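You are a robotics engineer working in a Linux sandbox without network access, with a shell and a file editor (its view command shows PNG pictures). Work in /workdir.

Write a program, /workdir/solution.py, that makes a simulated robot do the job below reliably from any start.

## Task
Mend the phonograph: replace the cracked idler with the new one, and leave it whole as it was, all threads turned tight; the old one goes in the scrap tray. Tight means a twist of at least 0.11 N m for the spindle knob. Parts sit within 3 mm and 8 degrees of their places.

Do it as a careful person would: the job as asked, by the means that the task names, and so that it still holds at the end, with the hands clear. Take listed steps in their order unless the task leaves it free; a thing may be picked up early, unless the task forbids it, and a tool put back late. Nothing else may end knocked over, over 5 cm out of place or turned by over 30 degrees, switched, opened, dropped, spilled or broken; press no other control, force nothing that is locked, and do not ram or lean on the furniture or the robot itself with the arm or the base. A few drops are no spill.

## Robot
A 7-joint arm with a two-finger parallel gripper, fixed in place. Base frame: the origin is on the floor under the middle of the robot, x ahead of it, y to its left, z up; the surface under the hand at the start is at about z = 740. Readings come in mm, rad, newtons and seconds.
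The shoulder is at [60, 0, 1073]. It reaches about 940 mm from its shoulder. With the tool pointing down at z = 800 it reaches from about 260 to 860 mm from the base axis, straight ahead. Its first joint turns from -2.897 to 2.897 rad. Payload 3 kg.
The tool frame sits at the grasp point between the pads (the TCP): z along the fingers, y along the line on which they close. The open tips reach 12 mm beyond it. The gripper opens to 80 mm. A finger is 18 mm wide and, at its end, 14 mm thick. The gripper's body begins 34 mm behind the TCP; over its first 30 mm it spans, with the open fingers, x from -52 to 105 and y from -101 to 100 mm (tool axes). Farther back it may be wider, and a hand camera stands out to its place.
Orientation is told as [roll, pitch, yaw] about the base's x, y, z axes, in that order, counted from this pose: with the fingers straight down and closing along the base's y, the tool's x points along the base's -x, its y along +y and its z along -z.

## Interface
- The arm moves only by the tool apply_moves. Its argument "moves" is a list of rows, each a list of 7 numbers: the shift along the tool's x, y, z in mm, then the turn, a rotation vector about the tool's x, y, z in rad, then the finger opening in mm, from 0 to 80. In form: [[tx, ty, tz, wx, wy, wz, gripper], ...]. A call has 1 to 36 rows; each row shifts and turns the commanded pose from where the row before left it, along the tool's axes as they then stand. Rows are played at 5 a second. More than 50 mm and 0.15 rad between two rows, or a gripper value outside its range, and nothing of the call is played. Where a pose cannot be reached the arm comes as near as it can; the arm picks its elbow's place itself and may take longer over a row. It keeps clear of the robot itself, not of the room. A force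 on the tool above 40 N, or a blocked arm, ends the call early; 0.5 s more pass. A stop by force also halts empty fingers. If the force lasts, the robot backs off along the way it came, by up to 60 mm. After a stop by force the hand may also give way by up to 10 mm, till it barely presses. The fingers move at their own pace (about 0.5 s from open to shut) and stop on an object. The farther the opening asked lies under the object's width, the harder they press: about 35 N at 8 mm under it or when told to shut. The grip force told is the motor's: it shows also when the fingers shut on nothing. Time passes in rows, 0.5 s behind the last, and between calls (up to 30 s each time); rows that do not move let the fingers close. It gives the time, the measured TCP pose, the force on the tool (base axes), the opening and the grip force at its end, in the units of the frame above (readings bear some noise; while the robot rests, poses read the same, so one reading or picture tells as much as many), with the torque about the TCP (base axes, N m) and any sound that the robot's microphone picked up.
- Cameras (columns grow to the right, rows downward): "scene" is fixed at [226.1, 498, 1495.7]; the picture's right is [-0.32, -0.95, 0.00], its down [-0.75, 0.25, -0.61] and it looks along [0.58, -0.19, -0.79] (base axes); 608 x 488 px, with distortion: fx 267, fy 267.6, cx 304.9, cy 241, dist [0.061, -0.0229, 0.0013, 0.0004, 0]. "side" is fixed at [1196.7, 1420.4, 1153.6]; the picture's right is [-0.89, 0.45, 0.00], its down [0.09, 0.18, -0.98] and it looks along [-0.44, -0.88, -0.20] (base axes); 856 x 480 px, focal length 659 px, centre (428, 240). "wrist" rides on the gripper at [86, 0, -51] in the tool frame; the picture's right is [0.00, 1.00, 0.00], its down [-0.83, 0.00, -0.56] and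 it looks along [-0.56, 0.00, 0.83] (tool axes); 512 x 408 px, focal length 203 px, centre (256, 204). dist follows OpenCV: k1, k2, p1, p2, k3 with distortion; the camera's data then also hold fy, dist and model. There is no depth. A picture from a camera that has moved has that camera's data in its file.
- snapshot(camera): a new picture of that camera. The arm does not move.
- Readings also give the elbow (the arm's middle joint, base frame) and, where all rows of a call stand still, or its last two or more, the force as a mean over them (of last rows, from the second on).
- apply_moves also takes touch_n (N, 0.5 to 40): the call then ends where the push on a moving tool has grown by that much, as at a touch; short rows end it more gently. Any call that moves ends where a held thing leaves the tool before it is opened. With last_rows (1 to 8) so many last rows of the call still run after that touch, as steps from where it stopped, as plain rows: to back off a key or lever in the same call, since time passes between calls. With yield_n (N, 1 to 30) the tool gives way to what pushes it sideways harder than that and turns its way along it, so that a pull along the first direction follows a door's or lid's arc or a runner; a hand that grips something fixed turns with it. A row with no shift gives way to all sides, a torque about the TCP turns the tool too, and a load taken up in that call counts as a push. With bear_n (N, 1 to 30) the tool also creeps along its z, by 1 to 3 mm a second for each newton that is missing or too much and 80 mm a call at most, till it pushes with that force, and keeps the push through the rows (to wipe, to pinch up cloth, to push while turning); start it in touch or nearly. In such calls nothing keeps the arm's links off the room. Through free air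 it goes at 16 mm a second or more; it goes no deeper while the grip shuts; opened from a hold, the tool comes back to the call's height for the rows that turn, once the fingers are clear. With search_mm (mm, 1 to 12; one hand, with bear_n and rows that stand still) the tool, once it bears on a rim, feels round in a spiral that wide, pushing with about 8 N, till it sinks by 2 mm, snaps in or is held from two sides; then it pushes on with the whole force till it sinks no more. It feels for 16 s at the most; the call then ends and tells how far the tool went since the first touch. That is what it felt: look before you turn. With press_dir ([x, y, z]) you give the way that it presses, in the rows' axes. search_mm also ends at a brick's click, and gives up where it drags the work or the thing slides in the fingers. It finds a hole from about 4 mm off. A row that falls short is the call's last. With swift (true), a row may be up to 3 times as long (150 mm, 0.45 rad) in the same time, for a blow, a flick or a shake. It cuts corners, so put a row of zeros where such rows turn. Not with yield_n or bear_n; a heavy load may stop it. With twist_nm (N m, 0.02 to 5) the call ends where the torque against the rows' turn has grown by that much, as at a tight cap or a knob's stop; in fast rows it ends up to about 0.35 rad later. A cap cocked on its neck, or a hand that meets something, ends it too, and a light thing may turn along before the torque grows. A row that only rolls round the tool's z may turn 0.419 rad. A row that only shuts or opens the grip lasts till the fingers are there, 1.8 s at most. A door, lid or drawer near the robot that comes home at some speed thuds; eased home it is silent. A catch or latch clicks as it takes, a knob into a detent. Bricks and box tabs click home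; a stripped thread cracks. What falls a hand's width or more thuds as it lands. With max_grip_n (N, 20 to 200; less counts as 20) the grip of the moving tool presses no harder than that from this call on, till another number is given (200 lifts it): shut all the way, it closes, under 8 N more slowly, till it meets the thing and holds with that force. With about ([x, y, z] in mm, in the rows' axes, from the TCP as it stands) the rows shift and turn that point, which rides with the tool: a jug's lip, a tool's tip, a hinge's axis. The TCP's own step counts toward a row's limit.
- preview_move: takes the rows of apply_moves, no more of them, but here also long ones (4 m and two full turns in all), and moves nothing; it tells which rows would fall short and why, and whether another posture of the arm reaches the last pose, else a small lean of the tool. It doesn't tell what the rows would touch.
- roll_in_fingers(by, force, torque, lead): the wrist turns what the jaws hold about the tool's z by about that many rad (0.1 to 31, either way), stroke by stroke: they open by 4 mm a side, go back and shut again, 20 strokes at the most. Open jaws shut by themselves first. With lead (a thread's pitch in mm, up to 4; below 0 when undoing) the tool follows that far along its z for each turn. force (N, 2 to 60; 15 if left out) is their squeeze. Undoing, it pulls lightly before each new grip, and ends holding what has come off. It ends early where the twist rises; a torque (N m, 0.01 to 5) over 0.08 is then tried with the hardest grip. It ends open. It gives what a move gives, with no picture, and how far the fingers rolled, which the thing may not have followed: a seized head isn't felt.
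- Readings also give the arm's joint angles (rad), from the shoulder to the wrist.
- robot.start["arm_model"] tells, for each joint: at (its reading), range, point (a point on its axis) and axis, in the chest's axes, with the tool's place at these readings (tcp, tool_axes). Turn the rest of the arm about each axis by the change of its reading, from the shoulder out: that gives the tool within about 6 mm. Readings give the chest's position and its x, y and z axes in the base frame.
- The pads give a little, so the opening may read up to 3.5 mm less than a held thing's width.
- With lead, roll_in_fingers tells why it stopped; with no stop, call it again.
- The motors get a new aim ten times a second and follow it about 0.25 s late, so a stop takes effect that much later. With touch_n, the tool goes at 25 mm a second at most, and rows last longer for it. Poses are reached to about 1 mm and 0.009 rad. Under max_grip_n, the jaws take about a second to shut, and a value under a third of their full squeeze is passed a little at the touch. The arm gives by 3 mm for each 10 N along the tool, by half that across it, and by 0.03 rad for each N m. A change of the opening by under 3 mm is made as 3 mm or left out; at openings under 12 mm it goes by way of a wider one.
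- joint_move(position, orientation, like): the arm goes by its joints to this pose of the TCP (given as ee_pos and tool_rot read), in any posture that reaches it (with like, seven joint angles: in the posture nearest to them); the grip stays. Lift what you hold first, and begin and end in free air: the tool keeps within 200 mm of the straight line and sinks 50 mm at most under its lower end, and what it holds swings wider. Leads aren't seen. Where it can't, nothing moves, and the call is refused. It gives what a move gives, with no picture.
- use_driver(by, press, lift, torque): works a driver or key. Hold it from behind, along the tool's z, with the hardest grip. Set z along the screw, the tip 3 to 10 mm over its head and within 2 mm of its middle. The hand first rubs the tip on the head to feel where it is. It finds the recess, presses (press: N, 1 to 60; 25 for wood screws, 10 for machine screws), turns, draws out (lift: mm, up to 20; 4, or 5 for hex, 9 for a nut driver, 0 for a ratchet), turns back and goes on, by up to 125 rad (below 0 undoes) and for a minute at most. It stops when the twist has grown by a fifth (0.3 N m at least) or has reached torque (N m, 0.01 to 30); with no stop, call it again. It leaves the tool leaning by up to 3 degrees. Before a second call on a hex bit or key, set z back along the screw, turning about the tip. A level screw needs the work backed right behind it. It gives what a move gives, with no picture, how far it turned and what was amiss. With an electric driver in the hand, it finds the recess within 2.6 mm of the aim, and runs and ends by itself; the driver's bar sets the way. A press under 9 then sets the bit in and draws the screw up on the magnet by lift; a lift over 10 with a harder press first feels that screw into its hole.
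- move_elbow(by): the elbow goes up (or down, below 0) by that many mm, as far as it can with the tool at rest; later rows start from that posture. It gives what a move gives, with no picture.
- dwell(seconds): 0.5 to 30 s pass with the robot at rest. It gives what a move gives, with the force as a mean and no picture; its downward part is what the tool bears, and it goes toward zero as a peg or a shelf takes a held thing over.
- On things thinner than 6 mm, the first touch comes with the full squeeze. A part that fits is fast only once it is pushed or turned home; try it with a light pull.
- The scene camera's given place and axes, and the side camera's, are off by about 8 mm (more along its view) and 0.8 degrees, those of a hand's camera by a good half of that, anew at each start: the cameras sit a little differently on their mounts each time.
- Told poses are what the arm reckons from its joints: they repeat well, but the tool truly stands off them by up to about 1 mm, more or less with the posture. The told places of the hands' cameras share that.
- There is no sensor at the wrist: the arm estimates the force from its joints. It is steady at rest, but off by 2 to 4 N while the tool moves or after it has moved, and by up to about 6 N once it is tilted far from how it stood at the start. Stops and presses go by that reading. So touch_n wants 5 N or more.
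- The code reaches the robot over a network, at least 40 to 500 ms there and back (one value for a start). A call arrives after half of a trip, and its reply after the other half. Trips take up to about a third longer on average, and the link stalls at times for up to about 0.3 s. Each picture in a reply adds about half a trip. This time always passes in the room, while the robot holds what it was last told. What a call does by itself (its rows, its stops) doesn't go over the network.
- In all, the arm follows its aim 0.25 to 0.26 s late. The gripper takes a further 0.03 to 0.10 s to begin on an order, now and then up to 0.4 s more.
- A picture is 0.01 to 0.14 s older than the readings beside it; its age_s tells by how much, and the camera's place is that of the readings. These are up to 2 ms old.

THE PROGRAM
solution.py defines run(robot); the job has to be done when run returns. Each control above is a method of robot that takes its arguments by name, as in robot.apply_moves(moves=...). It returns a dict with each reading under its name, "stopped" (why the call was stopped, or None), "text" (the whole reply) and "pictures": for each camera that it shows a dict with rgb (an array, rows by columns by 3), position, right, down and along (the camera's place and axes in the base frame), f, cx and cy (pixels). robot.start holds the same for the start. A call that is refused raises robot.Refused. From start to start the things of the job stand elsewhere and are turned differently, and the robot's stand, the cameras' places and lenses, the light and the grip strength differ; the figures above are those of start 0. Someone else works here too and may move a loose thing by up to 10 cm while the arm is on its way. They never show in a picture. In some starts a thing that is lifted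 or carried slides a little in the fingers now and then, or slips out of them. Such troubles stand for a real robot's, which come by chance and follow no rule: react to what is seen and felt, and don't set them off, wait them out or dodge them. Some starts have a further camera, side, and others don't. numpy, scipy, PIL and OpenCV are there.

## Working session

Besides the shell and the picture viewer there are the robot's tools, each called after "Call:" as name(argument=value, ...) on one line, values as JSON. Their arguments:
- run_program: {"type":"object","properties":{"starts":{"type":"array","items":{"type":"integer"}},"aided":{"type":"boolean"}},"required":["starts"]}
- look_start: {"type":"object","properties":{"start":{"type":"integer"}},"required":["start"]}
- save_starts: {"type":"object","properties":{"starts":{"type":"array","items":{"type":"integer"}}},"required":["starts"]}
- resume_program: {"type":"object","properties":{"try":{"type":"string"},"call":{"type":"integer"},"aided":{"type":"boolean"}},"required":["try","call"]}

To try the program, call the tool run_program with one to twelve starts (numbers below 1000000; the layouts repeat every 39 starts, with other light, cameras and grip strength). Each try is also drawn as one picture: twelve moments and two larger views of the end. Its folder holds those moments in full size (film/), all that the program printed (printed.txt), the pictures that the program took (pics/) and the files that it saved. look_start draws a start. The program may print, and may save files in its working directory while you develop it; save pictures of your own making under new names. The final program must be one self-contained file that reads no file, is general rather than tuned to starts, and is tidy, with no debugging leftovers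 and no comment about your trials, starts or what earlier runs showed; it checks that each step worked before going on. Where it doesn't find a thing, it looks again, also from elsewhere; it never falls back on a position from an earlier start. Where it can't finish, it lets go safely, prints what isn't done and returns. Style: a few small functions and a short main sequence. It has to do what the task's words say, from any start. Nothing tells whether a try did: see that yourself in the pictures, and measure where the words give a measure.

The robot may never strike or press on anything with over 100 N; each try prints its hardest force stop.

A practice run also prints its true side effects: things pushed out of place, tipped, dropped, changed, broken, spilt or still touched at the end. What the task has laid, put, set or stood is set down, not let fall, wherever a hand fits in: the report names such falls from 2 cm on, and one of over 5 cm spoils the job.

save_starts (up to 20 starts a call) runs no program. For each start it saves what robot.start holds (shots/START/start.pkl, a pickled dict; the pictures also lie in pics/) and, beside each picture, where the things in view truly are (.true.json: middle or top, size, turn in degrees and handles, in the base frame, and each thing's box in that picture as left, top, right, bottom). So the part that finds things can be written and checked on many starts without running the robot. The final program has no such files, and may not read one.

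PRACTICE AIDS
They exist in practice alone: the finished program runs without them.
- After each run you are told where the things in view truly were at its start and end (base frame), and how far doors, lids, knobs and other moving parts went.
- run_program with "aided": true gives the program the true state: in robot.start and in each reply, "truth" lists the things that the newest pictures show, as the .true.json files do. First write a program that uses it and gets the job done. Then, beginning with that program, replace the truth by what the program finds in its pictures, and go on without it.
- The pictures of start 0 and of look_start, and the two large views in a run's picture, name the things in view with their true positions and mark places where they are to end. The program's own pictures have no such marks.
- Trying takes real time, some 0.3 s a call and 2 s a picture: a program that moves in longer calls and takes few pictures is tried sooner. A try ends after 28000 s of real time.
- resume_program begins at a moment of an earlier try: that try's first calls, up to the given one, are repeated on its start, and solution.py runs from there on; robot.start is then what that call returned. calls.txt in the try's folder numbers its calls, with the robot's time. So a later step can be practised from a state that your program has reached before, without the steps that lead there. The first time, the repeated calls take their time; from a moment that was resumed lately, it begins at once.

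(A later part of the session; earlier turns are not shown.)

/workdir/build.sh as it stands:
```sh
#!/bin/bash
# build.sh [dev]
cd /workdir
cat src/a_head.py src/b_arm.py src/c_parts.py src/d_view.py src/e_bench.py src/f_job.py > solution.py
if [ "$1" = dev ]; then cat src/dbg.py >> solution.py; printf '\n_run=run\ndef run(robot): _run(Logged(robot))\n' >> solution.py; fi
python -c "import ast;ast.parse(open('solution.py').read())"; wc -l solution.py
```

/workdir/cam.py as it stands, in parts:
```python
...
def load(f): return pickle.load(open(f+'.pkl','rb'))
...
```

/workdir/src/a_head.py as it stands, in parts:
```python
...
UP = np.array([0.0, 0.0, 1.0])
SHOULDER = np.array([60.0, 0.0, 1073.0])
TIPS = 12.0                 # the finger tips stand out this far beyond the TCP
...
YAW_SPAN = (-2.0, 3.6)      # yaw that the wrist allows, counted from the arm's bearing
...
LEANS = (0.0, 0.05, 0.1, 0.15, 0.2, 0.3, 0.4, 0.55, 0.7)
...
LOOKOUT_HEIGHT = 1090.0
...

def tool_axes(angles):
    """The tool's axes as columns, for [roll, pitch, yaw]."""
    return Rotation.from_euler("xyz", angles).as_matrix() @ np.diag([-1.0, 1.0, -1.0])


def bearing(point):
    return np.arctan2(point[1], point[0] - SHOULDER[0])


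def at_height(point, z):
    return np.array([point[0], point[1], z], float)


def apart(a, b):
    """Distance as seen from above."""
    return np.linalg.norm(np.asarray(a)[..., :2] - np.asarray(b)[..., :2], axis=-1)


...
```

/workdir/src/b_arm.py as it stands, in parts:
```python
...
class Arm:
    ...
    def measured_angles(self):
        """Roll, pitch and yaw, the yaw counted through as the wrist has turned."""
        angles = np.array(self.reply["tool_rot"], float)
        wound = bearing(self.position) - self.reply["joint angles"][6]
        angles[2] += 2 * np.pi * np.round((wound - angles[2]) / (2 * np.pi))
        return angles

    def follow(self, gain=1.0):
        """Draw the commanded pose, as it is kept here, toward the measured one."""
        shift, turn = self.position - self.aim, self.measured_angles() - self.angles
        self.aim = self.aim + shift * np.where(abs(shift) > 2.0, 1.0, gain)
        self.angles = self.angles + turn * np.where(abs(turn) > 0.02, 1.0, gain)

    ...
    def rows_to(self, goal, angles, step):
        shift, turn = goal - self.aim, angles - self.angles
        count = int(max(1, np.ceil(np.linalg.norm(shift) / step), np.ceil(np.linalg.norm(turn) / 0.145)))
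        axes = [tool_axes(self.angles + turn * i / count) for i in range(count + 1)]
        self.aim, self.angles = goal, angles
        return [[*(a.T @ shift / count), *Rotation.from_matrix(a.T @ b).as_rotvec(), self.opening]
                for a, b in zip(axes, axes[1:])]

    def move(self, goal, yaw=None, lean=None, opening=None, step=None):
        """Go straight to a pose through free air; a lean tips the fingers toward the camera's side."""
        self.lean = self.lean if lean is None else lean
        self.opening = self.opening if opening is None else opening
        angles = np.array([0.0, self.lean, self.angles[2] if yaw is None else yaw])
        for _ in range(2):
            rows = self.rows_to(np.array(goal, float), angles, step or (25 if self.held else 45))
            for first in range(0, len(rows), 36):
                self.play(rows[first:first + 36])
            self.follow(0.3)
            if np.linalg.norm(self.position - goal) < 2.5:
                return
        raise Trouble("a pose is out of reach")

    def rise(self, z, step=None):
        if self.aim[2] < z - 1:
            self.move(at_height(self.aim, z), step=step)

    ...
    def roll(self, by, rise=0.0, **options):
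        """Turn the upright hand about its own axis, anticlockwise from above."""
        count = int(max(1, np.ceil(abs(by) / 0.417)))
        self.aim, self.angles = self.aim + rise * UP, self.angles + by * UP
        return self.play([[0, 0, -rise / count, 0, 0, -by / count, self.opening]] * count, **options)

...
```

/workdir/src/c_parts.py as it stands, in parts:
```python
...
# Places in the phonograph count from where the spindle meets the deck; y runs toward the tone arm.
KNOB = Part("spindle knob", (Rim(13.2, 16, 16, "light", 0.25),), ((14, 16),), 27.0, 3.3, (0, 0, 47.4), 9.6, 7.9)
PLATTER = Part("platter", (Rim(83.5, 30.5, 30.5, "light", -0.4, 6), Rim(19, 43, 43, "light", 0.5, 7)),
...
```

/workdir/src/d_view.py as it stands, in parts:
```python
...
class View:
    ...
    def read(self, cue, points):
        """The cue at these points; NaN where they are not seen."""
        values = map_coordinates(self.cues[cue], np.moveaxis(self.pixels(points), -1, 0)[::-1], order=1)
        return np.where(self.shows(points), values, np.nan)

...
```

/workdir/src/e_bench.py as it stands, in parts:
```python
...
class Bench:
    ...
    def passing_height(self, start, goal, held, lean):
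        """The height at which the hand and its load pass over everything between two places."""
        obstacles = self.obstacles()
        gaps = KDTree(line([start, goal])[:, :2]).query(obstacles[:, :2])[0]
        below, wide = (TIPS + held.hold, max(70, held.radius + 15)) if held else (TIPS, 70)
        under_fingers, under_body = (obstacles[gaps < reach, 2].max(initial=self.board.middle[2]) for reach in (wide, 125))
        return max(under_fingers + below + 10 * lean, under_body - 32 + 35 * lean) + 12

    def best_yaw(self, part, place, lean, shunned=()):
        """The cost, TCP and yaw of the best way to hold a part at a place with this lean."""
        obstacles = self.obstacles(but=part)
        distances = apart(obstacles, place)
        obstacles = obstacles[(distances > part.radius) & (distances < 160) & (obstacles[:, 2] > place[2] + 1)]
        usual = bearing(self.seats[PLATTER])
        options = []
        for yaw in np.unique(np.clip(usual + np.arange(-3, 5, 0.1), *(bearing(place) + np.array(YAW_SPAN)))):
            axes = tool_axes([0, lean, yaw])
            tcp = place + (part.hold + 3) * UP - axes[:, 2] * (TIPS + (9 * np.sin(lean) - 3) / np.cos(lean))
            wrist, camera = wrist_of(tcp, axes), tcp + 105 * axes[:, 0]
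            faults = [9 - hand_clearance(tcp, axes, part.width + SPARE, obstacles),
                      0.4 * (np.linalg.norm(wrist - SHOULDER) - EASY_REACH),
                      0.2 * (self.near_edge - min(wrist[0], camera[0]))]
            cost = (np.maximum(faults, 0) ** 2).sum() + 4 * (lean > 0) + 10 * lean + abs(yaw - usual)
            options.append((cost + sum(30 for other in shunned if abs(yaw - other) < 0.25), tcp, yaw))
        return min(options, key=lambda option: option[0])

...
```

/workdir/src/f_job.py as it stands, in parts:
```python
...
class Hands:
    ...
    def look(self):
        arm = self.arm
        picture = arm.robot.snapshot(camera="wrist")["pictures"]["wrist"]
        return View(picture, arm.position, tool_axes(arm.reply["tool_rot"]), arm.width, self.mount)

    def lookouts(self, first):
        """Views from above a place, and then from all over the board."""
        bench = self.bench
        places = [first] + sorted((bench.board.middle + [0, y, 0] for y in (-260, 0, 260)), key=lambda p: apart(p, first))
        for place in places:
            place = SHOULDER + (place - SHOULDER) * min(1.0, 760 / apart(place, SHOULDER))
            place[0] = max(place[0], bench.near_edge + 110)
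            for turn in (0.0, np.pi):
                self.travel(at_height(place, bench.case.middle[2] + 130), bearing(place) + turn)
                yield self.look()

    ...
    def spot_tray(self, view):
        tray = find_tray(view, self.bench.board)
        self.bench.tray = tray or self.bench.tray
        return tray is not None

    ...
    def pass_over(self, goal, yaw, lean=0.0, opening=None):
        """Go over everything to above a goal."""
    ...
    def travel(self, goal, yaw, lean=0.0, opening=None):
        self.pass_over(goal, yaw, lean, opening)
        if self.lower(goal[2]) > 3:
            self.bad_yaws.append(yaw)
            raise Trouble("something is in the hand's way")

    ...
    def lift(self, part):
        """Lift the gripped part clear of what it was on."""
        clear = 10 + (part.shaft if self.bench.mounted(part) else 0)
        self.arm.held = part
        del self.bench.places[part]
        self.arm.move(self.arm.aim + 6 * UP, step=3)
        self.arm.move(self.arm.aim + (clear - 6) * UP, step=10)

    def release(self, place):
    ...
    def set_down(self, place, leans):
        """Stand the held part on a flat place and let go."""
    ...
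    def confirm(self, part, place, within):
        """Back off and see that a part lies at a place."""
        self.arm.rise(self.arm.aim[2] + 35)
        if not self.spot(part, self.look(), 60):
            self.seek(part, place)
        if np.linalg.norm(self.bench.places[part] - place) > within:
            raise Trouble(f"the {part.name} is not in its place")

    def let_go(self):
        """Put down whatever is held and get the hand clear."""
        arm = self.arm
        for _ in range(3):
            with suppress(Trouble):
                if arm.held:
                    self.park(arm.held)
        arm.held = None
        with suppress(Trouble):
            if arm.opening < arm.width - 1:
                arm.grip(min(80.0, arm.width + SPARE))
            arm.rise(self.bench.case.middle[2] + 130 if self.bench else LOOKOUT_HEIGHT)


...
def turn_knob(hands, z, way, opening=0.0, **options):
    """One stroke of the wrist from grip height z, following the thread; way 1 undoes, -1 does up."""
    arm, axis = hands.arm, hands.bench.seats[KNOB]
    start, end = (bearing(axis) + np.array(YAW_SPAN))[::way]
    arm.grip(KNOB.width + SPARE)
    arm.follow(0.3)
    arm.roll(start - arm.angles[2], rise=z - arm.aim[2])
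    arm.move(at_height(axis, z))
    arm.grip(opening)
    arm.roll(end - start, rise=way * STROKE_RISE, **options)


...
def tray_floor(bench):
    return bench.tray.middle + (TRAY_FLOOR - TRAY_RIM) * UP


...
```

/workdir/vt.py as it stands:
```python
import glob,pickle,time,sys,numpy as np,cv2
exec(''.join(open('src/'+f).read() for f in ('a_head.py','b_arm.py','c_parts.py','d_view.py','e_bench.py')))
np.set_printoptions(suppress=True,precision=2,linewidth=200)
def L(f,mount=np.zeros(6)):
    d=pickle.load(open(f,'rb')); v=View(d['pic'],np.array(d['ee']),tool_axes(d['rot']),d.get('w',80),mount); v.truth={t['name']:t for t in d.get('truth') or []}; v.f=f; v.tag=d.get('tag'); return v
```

```bash
cd /workdir && cp -r src src_018 && python - <<'EOF'
import re
def sub(f,a,b,n=1):
    s=open(f).read()
    assert s.count(a)>=1,(f,a)
    if n==1: assert s.count(a)==1,(f,a,s.count(a))
    open(f,'w').write(s.replace(a,b))
sub('src/a_head.py','''def tool_axes(angles):
    """The tool's axes as columns, for [roll, pitch, yaw]."""
    return Rotation.from_euler("xyz", angles).as_matrix() @ np.diag([-1.0, 1.0, -1.0])
''','''def attitude(yaw, lean):
    """Tilts about the base's x and y, and the yaw. A lean tips the fingers toward the camera's side."""
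    return np.array([-lean * np.sin(yaw), lean * np.cos(yaw), yaw])


def tool_axes(angles):
    """The tool's axes as columns, for an attitude."""
    turn = Rotation.from_rotvec([*angles[:2], 0]) * Rotation.from_euler("z", angles[2])
    return turn.as_matrix() @ np.diag([-1.0, 1.0, -1.0])
''')
sub('src/b_arm.py','''        """Roll, pitch and yaw, the yaw counted through as the wrist has turned."""
        angles = np.array(self.reply["tool_rot"], float)
        wound = bearing(self.position) - self.reply["joint angles"][6]
        angles[2] += 2 * np.pi * np.round((wound - angles[2]) / (2 * np.pi))
        return angles
''','''        """The attitude, its yaw counted through as the wrist has turned."""
        turn = Rotation.from_euler("xyz", self.reply["tool_rot"])
        yaw = 2 * np.arctan2(*turn.as_quat()[2:])
        wound = bearing(self.position) - self.reply["joint angles"][6]
        yaw += 2 * np.pi * np.round((wound - yaw) / (2 * np.pi))
        return at_height((turn * Rotation.from_euler("z", -yaw)).as_rotvec(), yaw)
''')
sub('src/b_arm.py','np.linalg.norm(turn) / 0.145','np.linalg.norm(turn) / 0.13')
sub('src/b_arm.py','''        """Go straight to a pose through free air; a lean tips the fingers toward the camera's side."""''','''        """Go straight to a pose through free air."""''')
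sub('src/b_arm.py','''np.array([0.0, self.lean, self.angles[2] if yaw is None else yaw])''','''attitude(self.angles[2] if yaw is None else yaw, self.lean)''')
sub('src/e_bench.py','tool_axes([0, lean, yaw])','tool_axes(attitude(yaw, lean))')
sub('src/e_bench.py','''        below, wide = (TIPS + held.hold, max(70, held.radius + 15)) if held else (TIPS, 70)
''','''        below, wide = (held.hold + 2 * lean * held.radius, max(70, held.radius + 15)) if held else (0, 70)
''')
sub('src/e_bench.py','''        return max(under_fingers + below + 10 * lean, under_body - 32 + 35 * lean) + 12
''','''        return max(under_fingers + TIPS + below + 40 * lean, under_body - 32 + 105 * lean) + 12

    def perch(self, place):
        """A place high above the bench, near the given one, where the upright hand is at ease."""
        x, y, _ = SHOULDER + (place - SHOULDER) * min(1.0, 760 / apart(place, SHOULDER))
        return np.array([max(x, self.near_edge + 110), y, self.case.middle[2] + 130])
''')
sub('src/f_job.py','tool_axes(arm.reply["tool_rot"])','tool_axes(arm.measured_angles())')
sub('src/f_job.py','''        for place in places:
            place = SHOULDER + (place - SHOULDER) * min(1.0, 760 / apart(place, SHOULDER))
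            place[0] = max(place[0], bench.near_edge + 110)
            for turn in (0.0, np.pi):
                self.travel(at_height(place, bench.case.middle[2] + 130), bearing(place) + turn)
''','''        for place in map(bench.perch, places):
            for turn in (0.0, np.pi):
                self.travel(place, bearing(place) + turn)
''')
sub('src/f_job.py','''        self.arm.move(self.arm.aim + 6 * UP, step=3)
        self.arm.move(self.arm.aim + (clear - 6) * UP, step=10)
''','''        self.arm.rise(self.arm.aim[2] + clear, step=4)
''')
sub('src/f_job.py','''            arm.rise(self.bench.case.middle[2] + 130 if self.bench else LOOKOUT_HEIGHT)
''','''            perch = self.bench.perch(arm.aim) if self.bench else at_height(arm.aim, LOOKOUT_HEIGHT)
            arm.rise(perch[2])
            arm.move(perch, lean=0.0)
''')
sub('src/f_job.py','''    arm.follow(0.3)
    arm.roll(start - arm.angles[2], rise=z - arm.aim[2])
    arm.move(at_height(axis, z))
''','''    arm.follow(0.3)
    arm.roll(start - arm.angles[2], rise=z - arm.aim[2])
    arm.follow(0.3)
    arm.move(at_height(axis, z))
''')
sub('src/c_parts.py','27.0, 3.3, (0, 0, 47.4)','27.0, 4.5, (0, 0, 47.4)')
EOF
python - <<'EOF'
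import pickle
for f in ['v169','v183']:
    d=pickle.load(open('/workdir/runs/018_start0/%s.pkl'%f,'rb'))
    print(f,d['tag'],d['ee'])
    for t in d['truth']: print('  ',{k:v for k,v in t.items() if k!='box'})
EOF
```

```text
v169 persist/put_on/take_off/take/look [584.7, -20.2, 824.5]
   {'name': 'phonograph case', 'centre': [630.0, 284.0, 797.0], 'size': [290.0, 220.0, 97.0], 'yaw': 94.0, 'tilt': 0, 'foot_top_z': [749.0, 846.0]}
   {'name': 'new idler', 'centre': [667.0, 289.0, 797.0], 'size': [44.0, 44.0, 9.0], 'yaw': -179.0, 'tilt': 0, 'foot_top_z': [793.0, 802.0]}
   {'name': 'phonograph platter', 'centre': [585.0, -21.0, 770.0], 'size': [175.0, 175.0, 43.0], 'yaw': 95.0, 'tilt': 0, 'foot_top_z': [749.0, 792.0]}
   {'name': 'idler cap', 'centre': [667.0, 289.0, 808.0], 'size': [15.0, 15.0, 10.0], 'yaw': 96.0, 'tilt': 0, 'foot_top_z': [802.0, 813.0]}
   {'name': 'spindle knob', 'centre': [661.0, 78.0, 757.0], 'size': [28.0, 28.0, 16.0], 'yaw': 11.0, 'tilt': 0, 'foot_top_z': [749.0, 765.0]}
   {'name': 'scrap tray', 'top': [597.0, 605.0, 753.0], 'size': [104.0, 84.0], 'yaw': 90.0}
   {'name': 'project board', 'centre': [637.0, 275.0, 744.0], 'size': [840.0, 320.0, 9.0], 'yaw': 90.0, 'tilt': 0, 'foot_top_z': [740.0, 749.0]}
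   {'name': 'phonograph leaflet', 'centre': [373.0, 275.0, 873.0], 'size': [420.0, 193.0, 265.0], 'yaw': 90.0, 'tilt': 0, 'foot_top_z': [740.0, 1005.0]}
v183 persist/put_on/confirm/look [627.6, 244.8, 877.5]
   {'name': 'phonograph case', 'centre': [630.0, 284.0, 797.0], 'size': [290.0, 220.0, 97.0], 'yaw': 94.0, 'tilt': 0, 'foot_top_z': [749.0, 846.0]}
   {'name': 'new idler', 'centre': [667.0, 289.0, 797.0], 'size': [44.0, 44.0, 9.0], 'yaw': -179.0, 'tilt': 0, 'foot_top_z': [793.0, 802.0]}
   {'name': 'phonograph platter', 'centre': [628.0, 243.0, 814.0], 'size': [175.0, 175.0, 43.0], 'yaw': 95.0, 'tilt': 0, 'foot_top_z': [793.0, 836.0]}
   {'name': 'spindle knob', 'centre': [661.0, 78.0, 757.0], 'size': [28.0, 28.0, 16.0], 'yaw': 11.0, 'tilt': 0, 'foot_top_z': [749.0, 765.0]}
   {'name': 'scrap tray', 'top': [597.0, 605.0, 753.0], 'size': [104.0, 84.0], 'yaw': 90.0}
   {'name': 'project board', 'centre': [637.0, 275.0, 744.0], 'size': [840.0, 320.0, 9.0], 'yaw': 90.0, 'tilt': 0, 'foot_top_z': [740.0, 749.0]}
   {'name': 'phonograph leaflet', 'centre': [373.0, 275.0, 873.0], 'size': [420.0, 193.0, 265.0], 'yaw': 90.0, 'tilt': 0, 'foot_top_z': [740.0, 1005.0]}
   {'name': 'scrap tray', 'centre': [597.0, 605.0, 761.0], 'size': [110.0, 90.0, 24.0], 'yaw': 90.0, 'tilt': 0, 'foot_top_z': [749.0, 773.0]}
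```

```bash
cd /workdir && cat > ed.py <<'EOF'
def sub(f,a,b,n=1):
    f='/workdir/src/'+f+'.py'
    s=open(f).read()
    assert s.count(a)>=1,(f,a)
    if n==1: assert s.count(a)==1,(f,a,s.count(a))
    open(f,'w').write(s.replace(a,b))
EOF
python - <<'EOF'
from ed import sub
sub('b_arm','''        self.held, self.lean = None, 0.0
''','''        self.held = None
''')
sub('b_arm','''    def measured_angles(self):''','''    @property
    def lean(self):
        return np.hypot(*self.angles[:2])

    def measured_angles(self):''')
sub('b_arm','''    def move(self, goal, yaw=None, lean=None, opening=None, step=None):
        """Go straight to a pose through free air."""
        self.lean = self.lean if lean is None else lean
        self.opening = self.opening if opening is None else opening
        angles = attitude(self.angles[2] if yaw is None else yaw, self.lean)
''','''    def move(self, goal, yaw=None, lean=0.0, opening=None, step=None):
        """Go straight to a pose through free air. Without a yaw, the attitude stays."""
        self.opening = self.opening if opening is None else opening
        angles = self.angles if yaw is None else attitude(yaw, lean)
''')
sub('f_job','''        self.bad_yaws = []
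''','''        self.bad_yaws = []
        self.lean = 0.0     # with which the held part was taken
''')
sub('f_job','''        arm.move(at_height(tcp, arm.aim[2]))
''','''        self.lean = lean
        arm.move(at_height(tcp, arm.aim[2]), yaw, lean)
''')
sub('f_job','[self.arm.lean])','[self.lean])')
sub('f_job','[arm.lean], self.bad_yaws)','[self.lean], self.bad_yaws)')
sub('f_job','arm.move(perch, lean=0.0)','arm.move(perch, arm.angles[2])')
sub('f_job','    arm.move(at_height(axis, z))\n','    arm.move(at_height(axis, z), start)\n')
sub('f_job','''    hands.pass_over(top + (TIPS + 20) * UP, bearing(seat) + YAW_SPAN[0])
''','''    hands.lean = 0.0
    hands.pass_over(top + (TIPS + 20) * UP, bearing(seat) + YAW_SPAN[0])
''')
sub('f_job','    if arm.lean:\n','    if hands.lean:\n')
sub('f_job','''    arm.roll(2.7)
    arm.move(at_height(seat, low + 0.5))
''','''    arm.roll(2.7)
    arm.move(at_height(seat, low), arm.angles[2])
''')
sub('f_job','''    hands.set_down(tray_floor(bench), LEANS)
    hands.confirm(part, tray_floor(bench), within=40)
''','''    hands.set_down(tray_floor(bench), LEANS)
    hands.arm.rise(hands.arm.aim[2] + 40)
    hands.spot_tray(hands.look())
    hands.confirm(part, tray_floor(bench), within=40)
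''')
EOF
grep -n "\.move(" src/f_job.py src/b_arm.py; ./build.sh dev; cat t7.py
```

```text
src/f_job.py:55:        arm.move(at_height(goal, height), yaw, lean, opening)
src/f_job.py:70:            arm.move(at_height(arm.aim, free))
src/f_job.py:77:        self.arm.move(top + (TIPS + 10) * UP, opening=0)
src/f_job.py:101:        arm.move(at_height(tcp, arm.aim[2]), yaw, lean)
src/f_job.py:167:            arm.move(perch, arm.angles[2])
src/f_job.py:176:        hands.arm.move([x, y, LOOKOUT_HEIGHT], 0.0, opening=80)
src/f_job.py:188:    arm.move(platter + 180 * UP, bearing(platter) + 1.5)
src/f_job.py:190:    arm.move(platter + 95 * UP)
src/f_job.py:214:    arm.move(at_height(axis, z), start)
src/f_job.py:305:    arm.move(at_height(seat, low), arm.angles[2])
src/b_arm.py:76:            self.move(at_height(self.aim, z), step=step)
904 solution.py
exec(open('vt.py').read())
import json
def layout(s):
    T={}
    for f in glob.glob(f'shots/{s}/pics/*.true.json'):
        for t in json.load(open(f))['things']: T[t['name']+('' if 'centre' in t else '_')]=t
    return T
def mk(s):
    T=layout(s); B=np.array(T['project board']['centre']) if 'project board' in T else np.array(T['new idler']['centre'])-[30,210,0] if 'new idler' in T else np.array(T['scrap tray']['centre'])-[-40,330,0]; p=at_height(T['phonograph platter']['centre'],793); yaw=np.radians(T['phonograph case']['yaw']-90)
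    global find_case_yaw,find_board
    find_case_yaw=lambda v,o:yaw; find_board=lambda v,c:(Box(at_height(B,749),0,np.array([157,414.])),np.zeros((0,3)))
    b=Bench(None,p); b.tray=Box(at_height(B+[-40,330,0],773),0,TRAY_HALF); b.places[NEW_IDLER]=at_height(B+[30,210,0],749); return b
def rep(b,part,place,leans):
    tcp,yaw,lean=b.hand_pose(part,place,leans,(),part is NEW_IDLER); ax=tool_axes([0,lean,yaw]); o=b.obstacles(but=part); o=o[(apart(o,place)>part.radius)&(o[:,2]>place[2]+1)]; w=wrist_of(tcp,ax)
    return lean,f"y{yaw-bearing(place):.1f} l{lean:.1f} g{min(99,hand_clearance(tcp,ax,part.width+SPARE,o)):.0f} r{np.linalg.norm(w-SHOULDER):.0f} n{w[0]-b.near_edge:.0f}"
if __name__=='__main__':
  for s in range(39):
    try: b=mk(s)
    except KeyError as e: print(s,e); continue
    o=[]; S=b.seats[PLATTER]; t=time.time()
    for part in (KNOB,PLATTER,CAP):
        if part is CAP: o.append('capoff '+rep(b,part,b.seats[part],[0])[1])
        del b.places[part]; q=b.free_spot(part); b.places[part]=q; o.append(f"{part.name[-4:]} {(q-S)[:2].round().astype(int).tolist()} "+(rep(b,part,q,[0])[1] if part is CAP else ''))
    o.append('old '+rep(b,OLD_IDLER,b.seats[OLD_IDLER],[0])[1]); del b.places[OLD_IDLER]
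    o.append('tray '+rep(b,OLD_IDLER,b.tray.middle-20*UP,LEANS)[1])
    l,r=rep(b,NEW_IDLER,b.places[NEW_IDLER],LEANS); o.append('new '+r)
    if l:
        del b.places[NEW_IDLER]; q=b.free_spot(NEW_IDLER); o.append(f"re {(q-S)[:2].round().astype(int).tolist()} "+rep(b,NEW_IDLER,q,[l])[1])
    print(s,b.board.middle[:2].astype(int),'|'.join(o))
```

Call:
run_program(starts=[10,22,0,1,3,9,17,24,32,5,13,30], aided=true)

```text
start 10: the program ran to its end; ended at 347 s after 213 calls; force stops 0; side effects: none; picture: runs/019_start10/film.png
truly, at the start (base frame, mm): phonograph case middle [709.0, 198.0, 797.0], turned 89.0 degrees; new idler middle [767.0, 385.0, 753.0], turned 90.0 degrees; phonograph platter middle [704.0, 158.0, 814.0], turned 89.0 degrees; spindle knob middle [704.0, 158.0, 844.0], turned 89.0 degrees; scrap tray top [697.0, 505.0, 753.0], turned 90.0 degrees; phonograph leaflet middle [472.0, 175.0, 873.0], turned 90.0 degrees; scrap tray middle [697.0, 505.0, 761.0], turned 90.0 degrees
truly, at the end (base frame, mm): phonograph case middle [736.0, 198.0, 797.0], turned 88.0 degrees; new idler middle [774.0, 198.0, 797.0], turned -163.0 degrees; phonograph platter middle [793.0, -96.0, 770.0], turned 86.0 degrees; idler cap middle [727.0, 189.0, 794.0], turned 51.0 degrees; spindle knob middle [702.0, -12.0, 757.0], turned -3.0 degrees; cracked idler middle [695.0, 505.0, 757.0], turned -70.0 degrees; scrap tray top [697.0, 505.0, 753.0], turned 90.0 degrees; project board middle [737.0, 175.0, 744.0], turned 90.0 degrees; phonograph leaflet middle [472.0, 175.0, 873.0], turned 90.0 degrees; scrap tray middle [697.0, 505.0, 761.0], turned 90.0 degrees
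[-1.1, -1.1, 0.4] Mz -0.02 w 24.4 0.1 q [-0.08, -0.38] el 1247 
200 persist/press_on/take_off/take/lower/feel {'touch_n': 6.0} t 326.4 p [725.9, 208.0, 803.8] r [-0.004, 0.0, 0.642] F [-3.5, -2.5, 3.3] Mz 0.13 w 24.4 0.0 q [-0.08, -0.38] el 1232 
201 persist/press_on/take_off/take/grip/stay  t 327.5 p [726.1, 207.7, 803.8] r [-0.005, -0.002, 0.642] F [-3.51, -2.66, 3.85] Mz 0.14 w 16.8 28.2 q [-0.08, -0.38] el 1232 
202 persist/press_on/take_off/lift/rise/move  t 328.8 p [725.6, 208.0, 812.2] r [-0.004, 0.0, 0.642] F [-2.2, -1.9, -1.4] Mz 0.05 w 16.8 28.7 q [-0.08, -0.38] el 1237 
203 press_on/slip_on/travel/pass_over/rise/move  t 330.6 p [725.9, 207.4, 871.6] r [0.002, 0.002, 0.642] F [-1.0, 0.5, -0.3] Mz 0.09 w 16.8 27.5 q [-0.08, -0.38] el 1264 
204 persist/press_on/slip_on/travel/pass_over/move  t 332.5 p [745.4, 199.9, 871.8] r [0.002, 0.002, -0.06] F [-0.1, 0.7, 1.3] Mz 0.1 w 16.8 28.0 q [-0.23, 0.23] el 1249 
205 persist/press_on/slip_on/travel/lower/feel {'touch_n': 6.0} t 334.8 p [745.4, 199.4, 833.2] r [0.002, 0.002, -0.056] F [1.2, -0.2, 1.5] Mz 0.31 w 16.8 28.0 q [-0.21, 0.23] el 1230 
206 persist/press_on/slip_on/lower/feel {'touch_n': 6.0} t 337.1 p [745.6, 199.9, 813.8] r [0.003, 0.0, -0.056] F [-0.4, -1.0, 6.7] Mz 0.14 w 16.8 28.0 q [-0.21, 0.22] el 1220 
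207 persist/press_on/press/stay {'bear_n': 22, 'press_dir': [-0.0005994774349143673, -0.0006005215668304357, 0.9999996400002616]} t 340.1 p [745.8, 199.9, 813.6] r [0.011, -0.005, -0.052] F [-6.34, -2.24, 20.83] Mz 0.2 w 16.8 27.8 q [-0.2, 0.21] el 1221 
208 persist/press_on/release/grip/stay  t 342.4 p [745.7, 200.1, 813.8] r [0.011, -0.005, -0.052] F [1.52, -1.09, 1.61] Mz 0.08 w 23.7 0.1 q [-0.2, 0.21] el 1221 
209 persist/press_on/confirm/rise/move  t 343.2 p [745.1, 199.6, 836.8] r [0.002, -0.002, -0.061] F [-0.4, -1.2, -0.1] Mz 0.08 w 23.7 0.1 q [-0.21, 0.23] el 1233 
210 persist/press_on/confirm/rise/move  t 344.3 p [746.2, 199.9, 849.2] r [0.002, -0.004, -0.061] F [-0.8, -0.6, 0.6] Mz 0.12 w 23.7 0.1 q [-0.21, 0.24] el 1239 
211 persist/press_on/confirm/look snapshot
the idler cap is not in its place; giving up
212 persist/let_go/rise/move  t 345.6 p [746.5, 199.7, 920.6] r [0.002, -0.004, -0.061] F [-1.9, 0.7, -1.4] Mz 0.07 w 23.7 0.0 q [-0.23, 0.25] el 1268 
213 persist/let_go/move  t 346.5 p [746.5, 200.3, 919.8] r [-0.006, 0.009, -0.061] F [-1.9, -0.2, -0.4] Mz 0.07 w 23.7 0.0 q [-0.23, 0.26] el 1266 
Not done: press the cap home; put the platter back; screw the knob on tight.

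start 22: the program ran to its end; ended at 458 s after 226 calls; force stops 0; side effects: none; picture: runs/019_start22/film.png
truly, at the start (base frame, mm): phonograph case middle [713.0, 192.0, 797.0], turned 92.0 degrees; new idler middle [767.0, 385.0, 753.0], turned 90.0 degrees; phonograph platter middle [709.0, 152.0, 814.0], turned 92.0 degrees; spindle knob middle [709.0, 152.0, 844.0], turned 92.0 degrees; scrap tray top [697.0, 505.0, 753.0], turned 90.0 degrees; phonograph leaflet middle [472.0, 175.0, 873.0], turned 90.0 degrees
truly, at the end (base frame, mm): phonograph case middle [712.0, 191.0, 797.0], turned 91.0 degrees; new idler middle [749.0, 194.0, 797.0], turned 154.0 degrees; phonograph platter middle [707.0, 151.0, 814.0], turned 84.0 degrees; spindle knob middle [708.0, 151.0, 844.0], turned -29.0 degrees; cracked idler middle [695.0, 506.0, 757.0], turned -69.0 degrees; scrap tray top [697.0, 506.0, 753.0], turned 90.0 degrees; project board middle [737.0, 176.0, 744.0], turned 90.0 degrees; phonograph leaflet middle [472.0, 175.0, 873.0], turned 90.0 degrees; scrap tray middle [697.0, 506.0, 761.0], turned 90.0 degrees
/grip/stay  t 423.6 p [709.7, 152.2, 853.5] r [-0.003, 0.003, -1.773] F [-0.37, 0.79, -0.6] Mz 0.07 w 37.0 0.0 q [-0.3, 1.84] el 1275 
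213 persist/screw_on/turn_knob/roll  t 427.2 p [709.4, 152.4, 853.5] r [-0.002, 0.0, -2.447] F [0.7, 0.4, -0.6] Mz 0.07 w 37.0 0.0 q [0.7, -3.24] el 1252 
214 persist/screw_on/turn_knob/move  t 428.3 p [709.5, 152.3, 853.7] r [-0.002, 0.0, -2.458] F [0.5, 0.3, -0.9] Mz -0.01 w 37.0 0.0 q [0.7, -3.23] el 1252 
215 persist/screw_on/turn_knob/grip/stay  t 429.6 p [709.4, 152.6, 853.7] r [0.002, -0.002, -2.458] F [0.36, 0.41, -0.64] Mz -0.07 w 27.1 19.5 q [0.7, -3.23] el 1252 
216 persist/screw_on/turn_knob/roll  t 433.7 p [707.8, 151.5, 852.4] r [-0.002, 0.0, -1.778] F [-4.1, -3.4, 1.3] Mz 0.05 w 26.7 19.1 q [-0.31, 1.84] el 1274 
217 persist/screw_on/grip/stay  t 435.4 p [707.8, 151.5, 852.4] r [-0.002, 0.0, -1.782] F [1.68, 0.73, -0.25] Mz -0.07 w 36.6 0.0 q [-0.31, 1.85] el 1274 
218 persist/screw_on/roll  t 437.8 p [709.5, 152.5, 852.3] r [-0.003, 0.0, 0.932] F [1.3, 1.0, -0.8] Mz -0.03 w 36.6 0.0 q [0.19, -0.6] el 1276 
219 persist/screw_on/move  t 438.9 p [709.5, 152.5, 852.3] r [-0.003, 0.0, 0.93] F [1.2, 1.1, -0.7] Mz -0.06 w 36.6 0.1 q [0.19, -0.6] el 1276 
220 persist/screw_on/<genexpr>/tighten {'by': 6.0, 'torque': 0.2, 'lead': 1.0, 'force': 30} t 450.3 p [709.2, 153.0, 852.3] r [0.0, -0.002, 0.749] F [1.29, 0.35, 0.22] Mz 0.02 w 42.2 0.0 q [0.16, -0.43] el 1278 ['fingers rolled: 0.035', 'strokes: 2', 'stopped: the twist at the wrist rose to the torque asked for']
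221 persist/screw_on/rise/move  t 451.4 p [709.0, 152.6, 877.8] r [0.0, 0.0, 0.749] F [0.2, 0.2, -0.2] Mz -0.02 w 42.2 0.1 q [0.17, -0.44] el 1288 
222 persist/screw_on/touch_top/move  t 452.9 p [709.1, 152.6, 875.3] r [-0.001, -0.002, 0.749] F [0.5, 0.3, 0.9] Mz -0.01 w 0.0 25.6 q [0.17, -0.44] el 1287 
223 persist/screw_on/touch_top/feel {'touch_n': 6.0} t 455.0 p [708.9, 152.7, 865.2] r [0.0, -0.002, 0.749] F [0.2, 0.7, 1.2] Mz 0.0 w 0.0 25.5 q [0.16, -0.44] el 1284 ['stopped in row 6: TOUCH']
224 persist/screw_on/touch_top/rise/move  t 456.1 p [708.7, 152.6, 874.7] r [0.0, -0.002, 0.749] F [0.7, 0.1, 0.0] Mz -0.02 w 0.0 25.9 q [0.17, -0.44] el 1288 
225 let_go/rise/move  t 457.1 p [708.7, 153.1, 920.2] r [0.0, -0.002, 0.749] F [1.4, -0.1, -1.1] Mz -0.08 w 0.0 26.1 q [0.18, -0.45] el 1305 
226 let_go/move  t 458.1 p [708.8, 153.0, 920.1] r [-0.001, -0.002, 0.749] F [1.4, -0.2, -1.1] Mz -0.04 w 0.0 25.6 q [0.18, -0.45] el 1305 
The phonograph is mended.

start 0: the program ran to its end; ended at 404 s after 223 calls; force stops 0; side effects: none; picture: runs/019_start0/film.png
truly, at the start (base frame, mm): phonograph case middle [630.0, 284.0, 797.0], turned 94.0 degrees; new idler middle [667.0, 485.0, 753.0], turned 90.0 degrees; phonograph platter middle [628.0, 243.0, 814.0], turned 94.0 degrees; spindle knob middle [628.0, 243.0, 844.0], turned 94.0 degrees; scrap tray top [597.0, 605.0, 753.0], turned 90.0 degrees; phonograph leaflet middle [372.0, 275.0, 873.0], turned 90.0 degrees; project board middle [637.0, 275.0, 744.0], turned 90.0 degrees
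truly, at the end (base frame, mm): phonograph case middle [630.0, 283.0, 797.0], turned 94.0 degrees; new idler middle [666.0, 288.0, 797.0], turned -179.0 degrees; phonograph platter middle [628.0, 243.0, 814.0], turned 95.0 degrees; spindle knob middle [628.0, 243.0, 844.0], turned -36.0 degrees; cracked idler middle [598.0, 606.0, 757.0], turned -71.0 degrees; scrap tray top [597.0, 605.0, 753.0], turned 90.0 degrees; project board middle [637.0, 275.0, 744.0], turned 90.0 degrees; phonograph leaflet middle [372.0, 275.0, 873.0], turned 90.0 degrees; scrap tray middle [597.0, 605.0, 761.0], turned 90.0 degrees
rn_knob/grip/stay  t 371.8 p [627.5, 244.9, 852.1] r [-0.002, 0.0, -1.599] F [-1.6, 0.9, -1.27] Mz 0.09 w 37.3 0.0 q [-0.25, 1.88] el 1306 
210 persist/screw_on/turn_knob/roll  t 375.3 p [627.2, 244.5, 853.0] r [0.002, 0.007, -2.268] F [-1.1, 0.8, -2.4] Mz -0.05 w 37.3 0.0 q [0.77, -3.19] el 1281 
211 persist/screw_on/turn_knob/move  t 376.2 p [627.1, 244.8, 853.0] r [0.0, 0.007, -2.278] F [-0.3, 1.1, -2.6] Mz -0.06 w 37.3 0.0 q [0.77, -3.19] el 1281 
212 persist/screw_on/turn_knob/grip/stay  t 377.6 p [626.8, 244.3, 852.9] r [0.001, 0.0, -2.276] F [-0.21, 1.34, -1.34] Mz -0.01 w 27.3 19.9 q [0.76, -3.19] el 1281 
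213 persist/screw_on/turn_knob/roll  t 381.6 p [626.5, 244.1, 852.4] r [-0.002, 0.0, -1.599] F [-1.8, 1.7, -2.6] Mz 0.08 w 27.4 19.9 q [-0.24, 1.88] el 1306 
214 persist/screw_on/grip/stay  t 382.8 p [626.9, 243.9, 851.7] r [-0.002, 0.0, -1.599] F [-0.83, 1.87, -1.3] Mz 0.02 w 37.4 0.0 q [-0.24, 1.88] el 1306 
215 persist/screw_on/roll  t 384.9 p [626.8, 244.4, 852.1] r [-0.002, 0.0, 1.113] F [0.7, 1.8, -1.6] Mz 0.06 w 37.4 0.1 q [0.26, -0.57] el 1306 
216 persist/screw_on/move  t 385.8 p [626.9, 244.5, 852.2] r [-0.002, 0.0, 1.106] F [0.1, 2.5, -2.3] Mz 0.04 w 37.4 0.0 q [0.26, -0.56] el 1306 
217 persist/screw_on/<genexpr>/tighten {'by': 6.0, 'torque': 0.2, 'lead': 1.0, 'force': 30} t 397.2 p [626.8, 244.6, 852.5] r [0.0, 0.002, 1.025] F [-1.37, 0.11, -1.1] Mz 0.06 w 42.2 0.2 q [0.24, -0.49] el 1306 ['fingers rolled: 0.017', 'strokes: 2', 'stopped: the twist at the wrist rose to the torque asked for']
218 persist/screw_on/rise/move  t 398.2 p [626.1, 244.5, 877.1] r [0.0, 0.002, 1.025] F [-0.3, -0.7, -1.6] Mz 0.15 w 42.2 0.0 q [0.26, -0.5] el 1317 
219 persist/screw_on/touch_top/move  t 399.1 p [627.7, 244.4, 874.2] r [0.0, 0.002, 1.025] F [-1.8, 1.7, -0.3] Mz 0.0 w 0.0 27.7 q [0.25, -0.5] el 1315 
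220 persist/screw_on/touch_top/feel {'touch_n': 6.0} t 401.3 p [627.5, 244.2, 864.7] r [0.0, 0.002, 1.025] F [0.1, 1.4, 0.5] Mz 0.22 w 0.0 26.8 q [0.25, -0.5] el 1312 ['stopped in row 7: TOUCH']
221 persist/screw_on/touch_top/rise/move  t 402.2 p [627.4, 244.2, 874.0] r [0.0, 0.002, 1.025] F [-1.4, 2.7, -0.9] Mz -0.02 w 0.0 28.0 q [0.25, -0.5] el 1316 
222 let_go/rise/move  t 403.1 p [627.9, 244.5, 918.5] r [0.0, 0.002, 1.025] F [-1.5, 0.2, -1.4] Mz -0.01 w 0.0 27.1 q [0.27, -0.52] el 1332 
223 let_go/move  t 404.0 p [628.0, 244.8, 918.5] r [0.0, 0.002, 1.025] F [-0.8, 0.1, -1.2] Mz -0.03 w 0.0 27.3 q [0.27, -0.52] el 1332 
The phonograph is mended.

start 1: the program ran to its end; ended at 372 s after 225 calls; force stops 0; side effects: none; picture: runs/019_start1/film.png
truly, at the start (base frame, mm): phonograph case middle [661.0, 275.0, 797.0], turned 92.0 degrees; new idler middle [667.0, 485.0, 753.0], turned 90.0 degrees; phonograph platter middle [657.0, 235.0, 814.0], turned 92.0 degrees; spindle knob middle [657.0, 235.0, 844.0], turned 92.0 degrees; scrap tray top [597.0, 605.0, 753.0], turned 90.0 degrees; phonograph leaflet middle [372.0, 275.0, 873.0], turned 90.0 degrees
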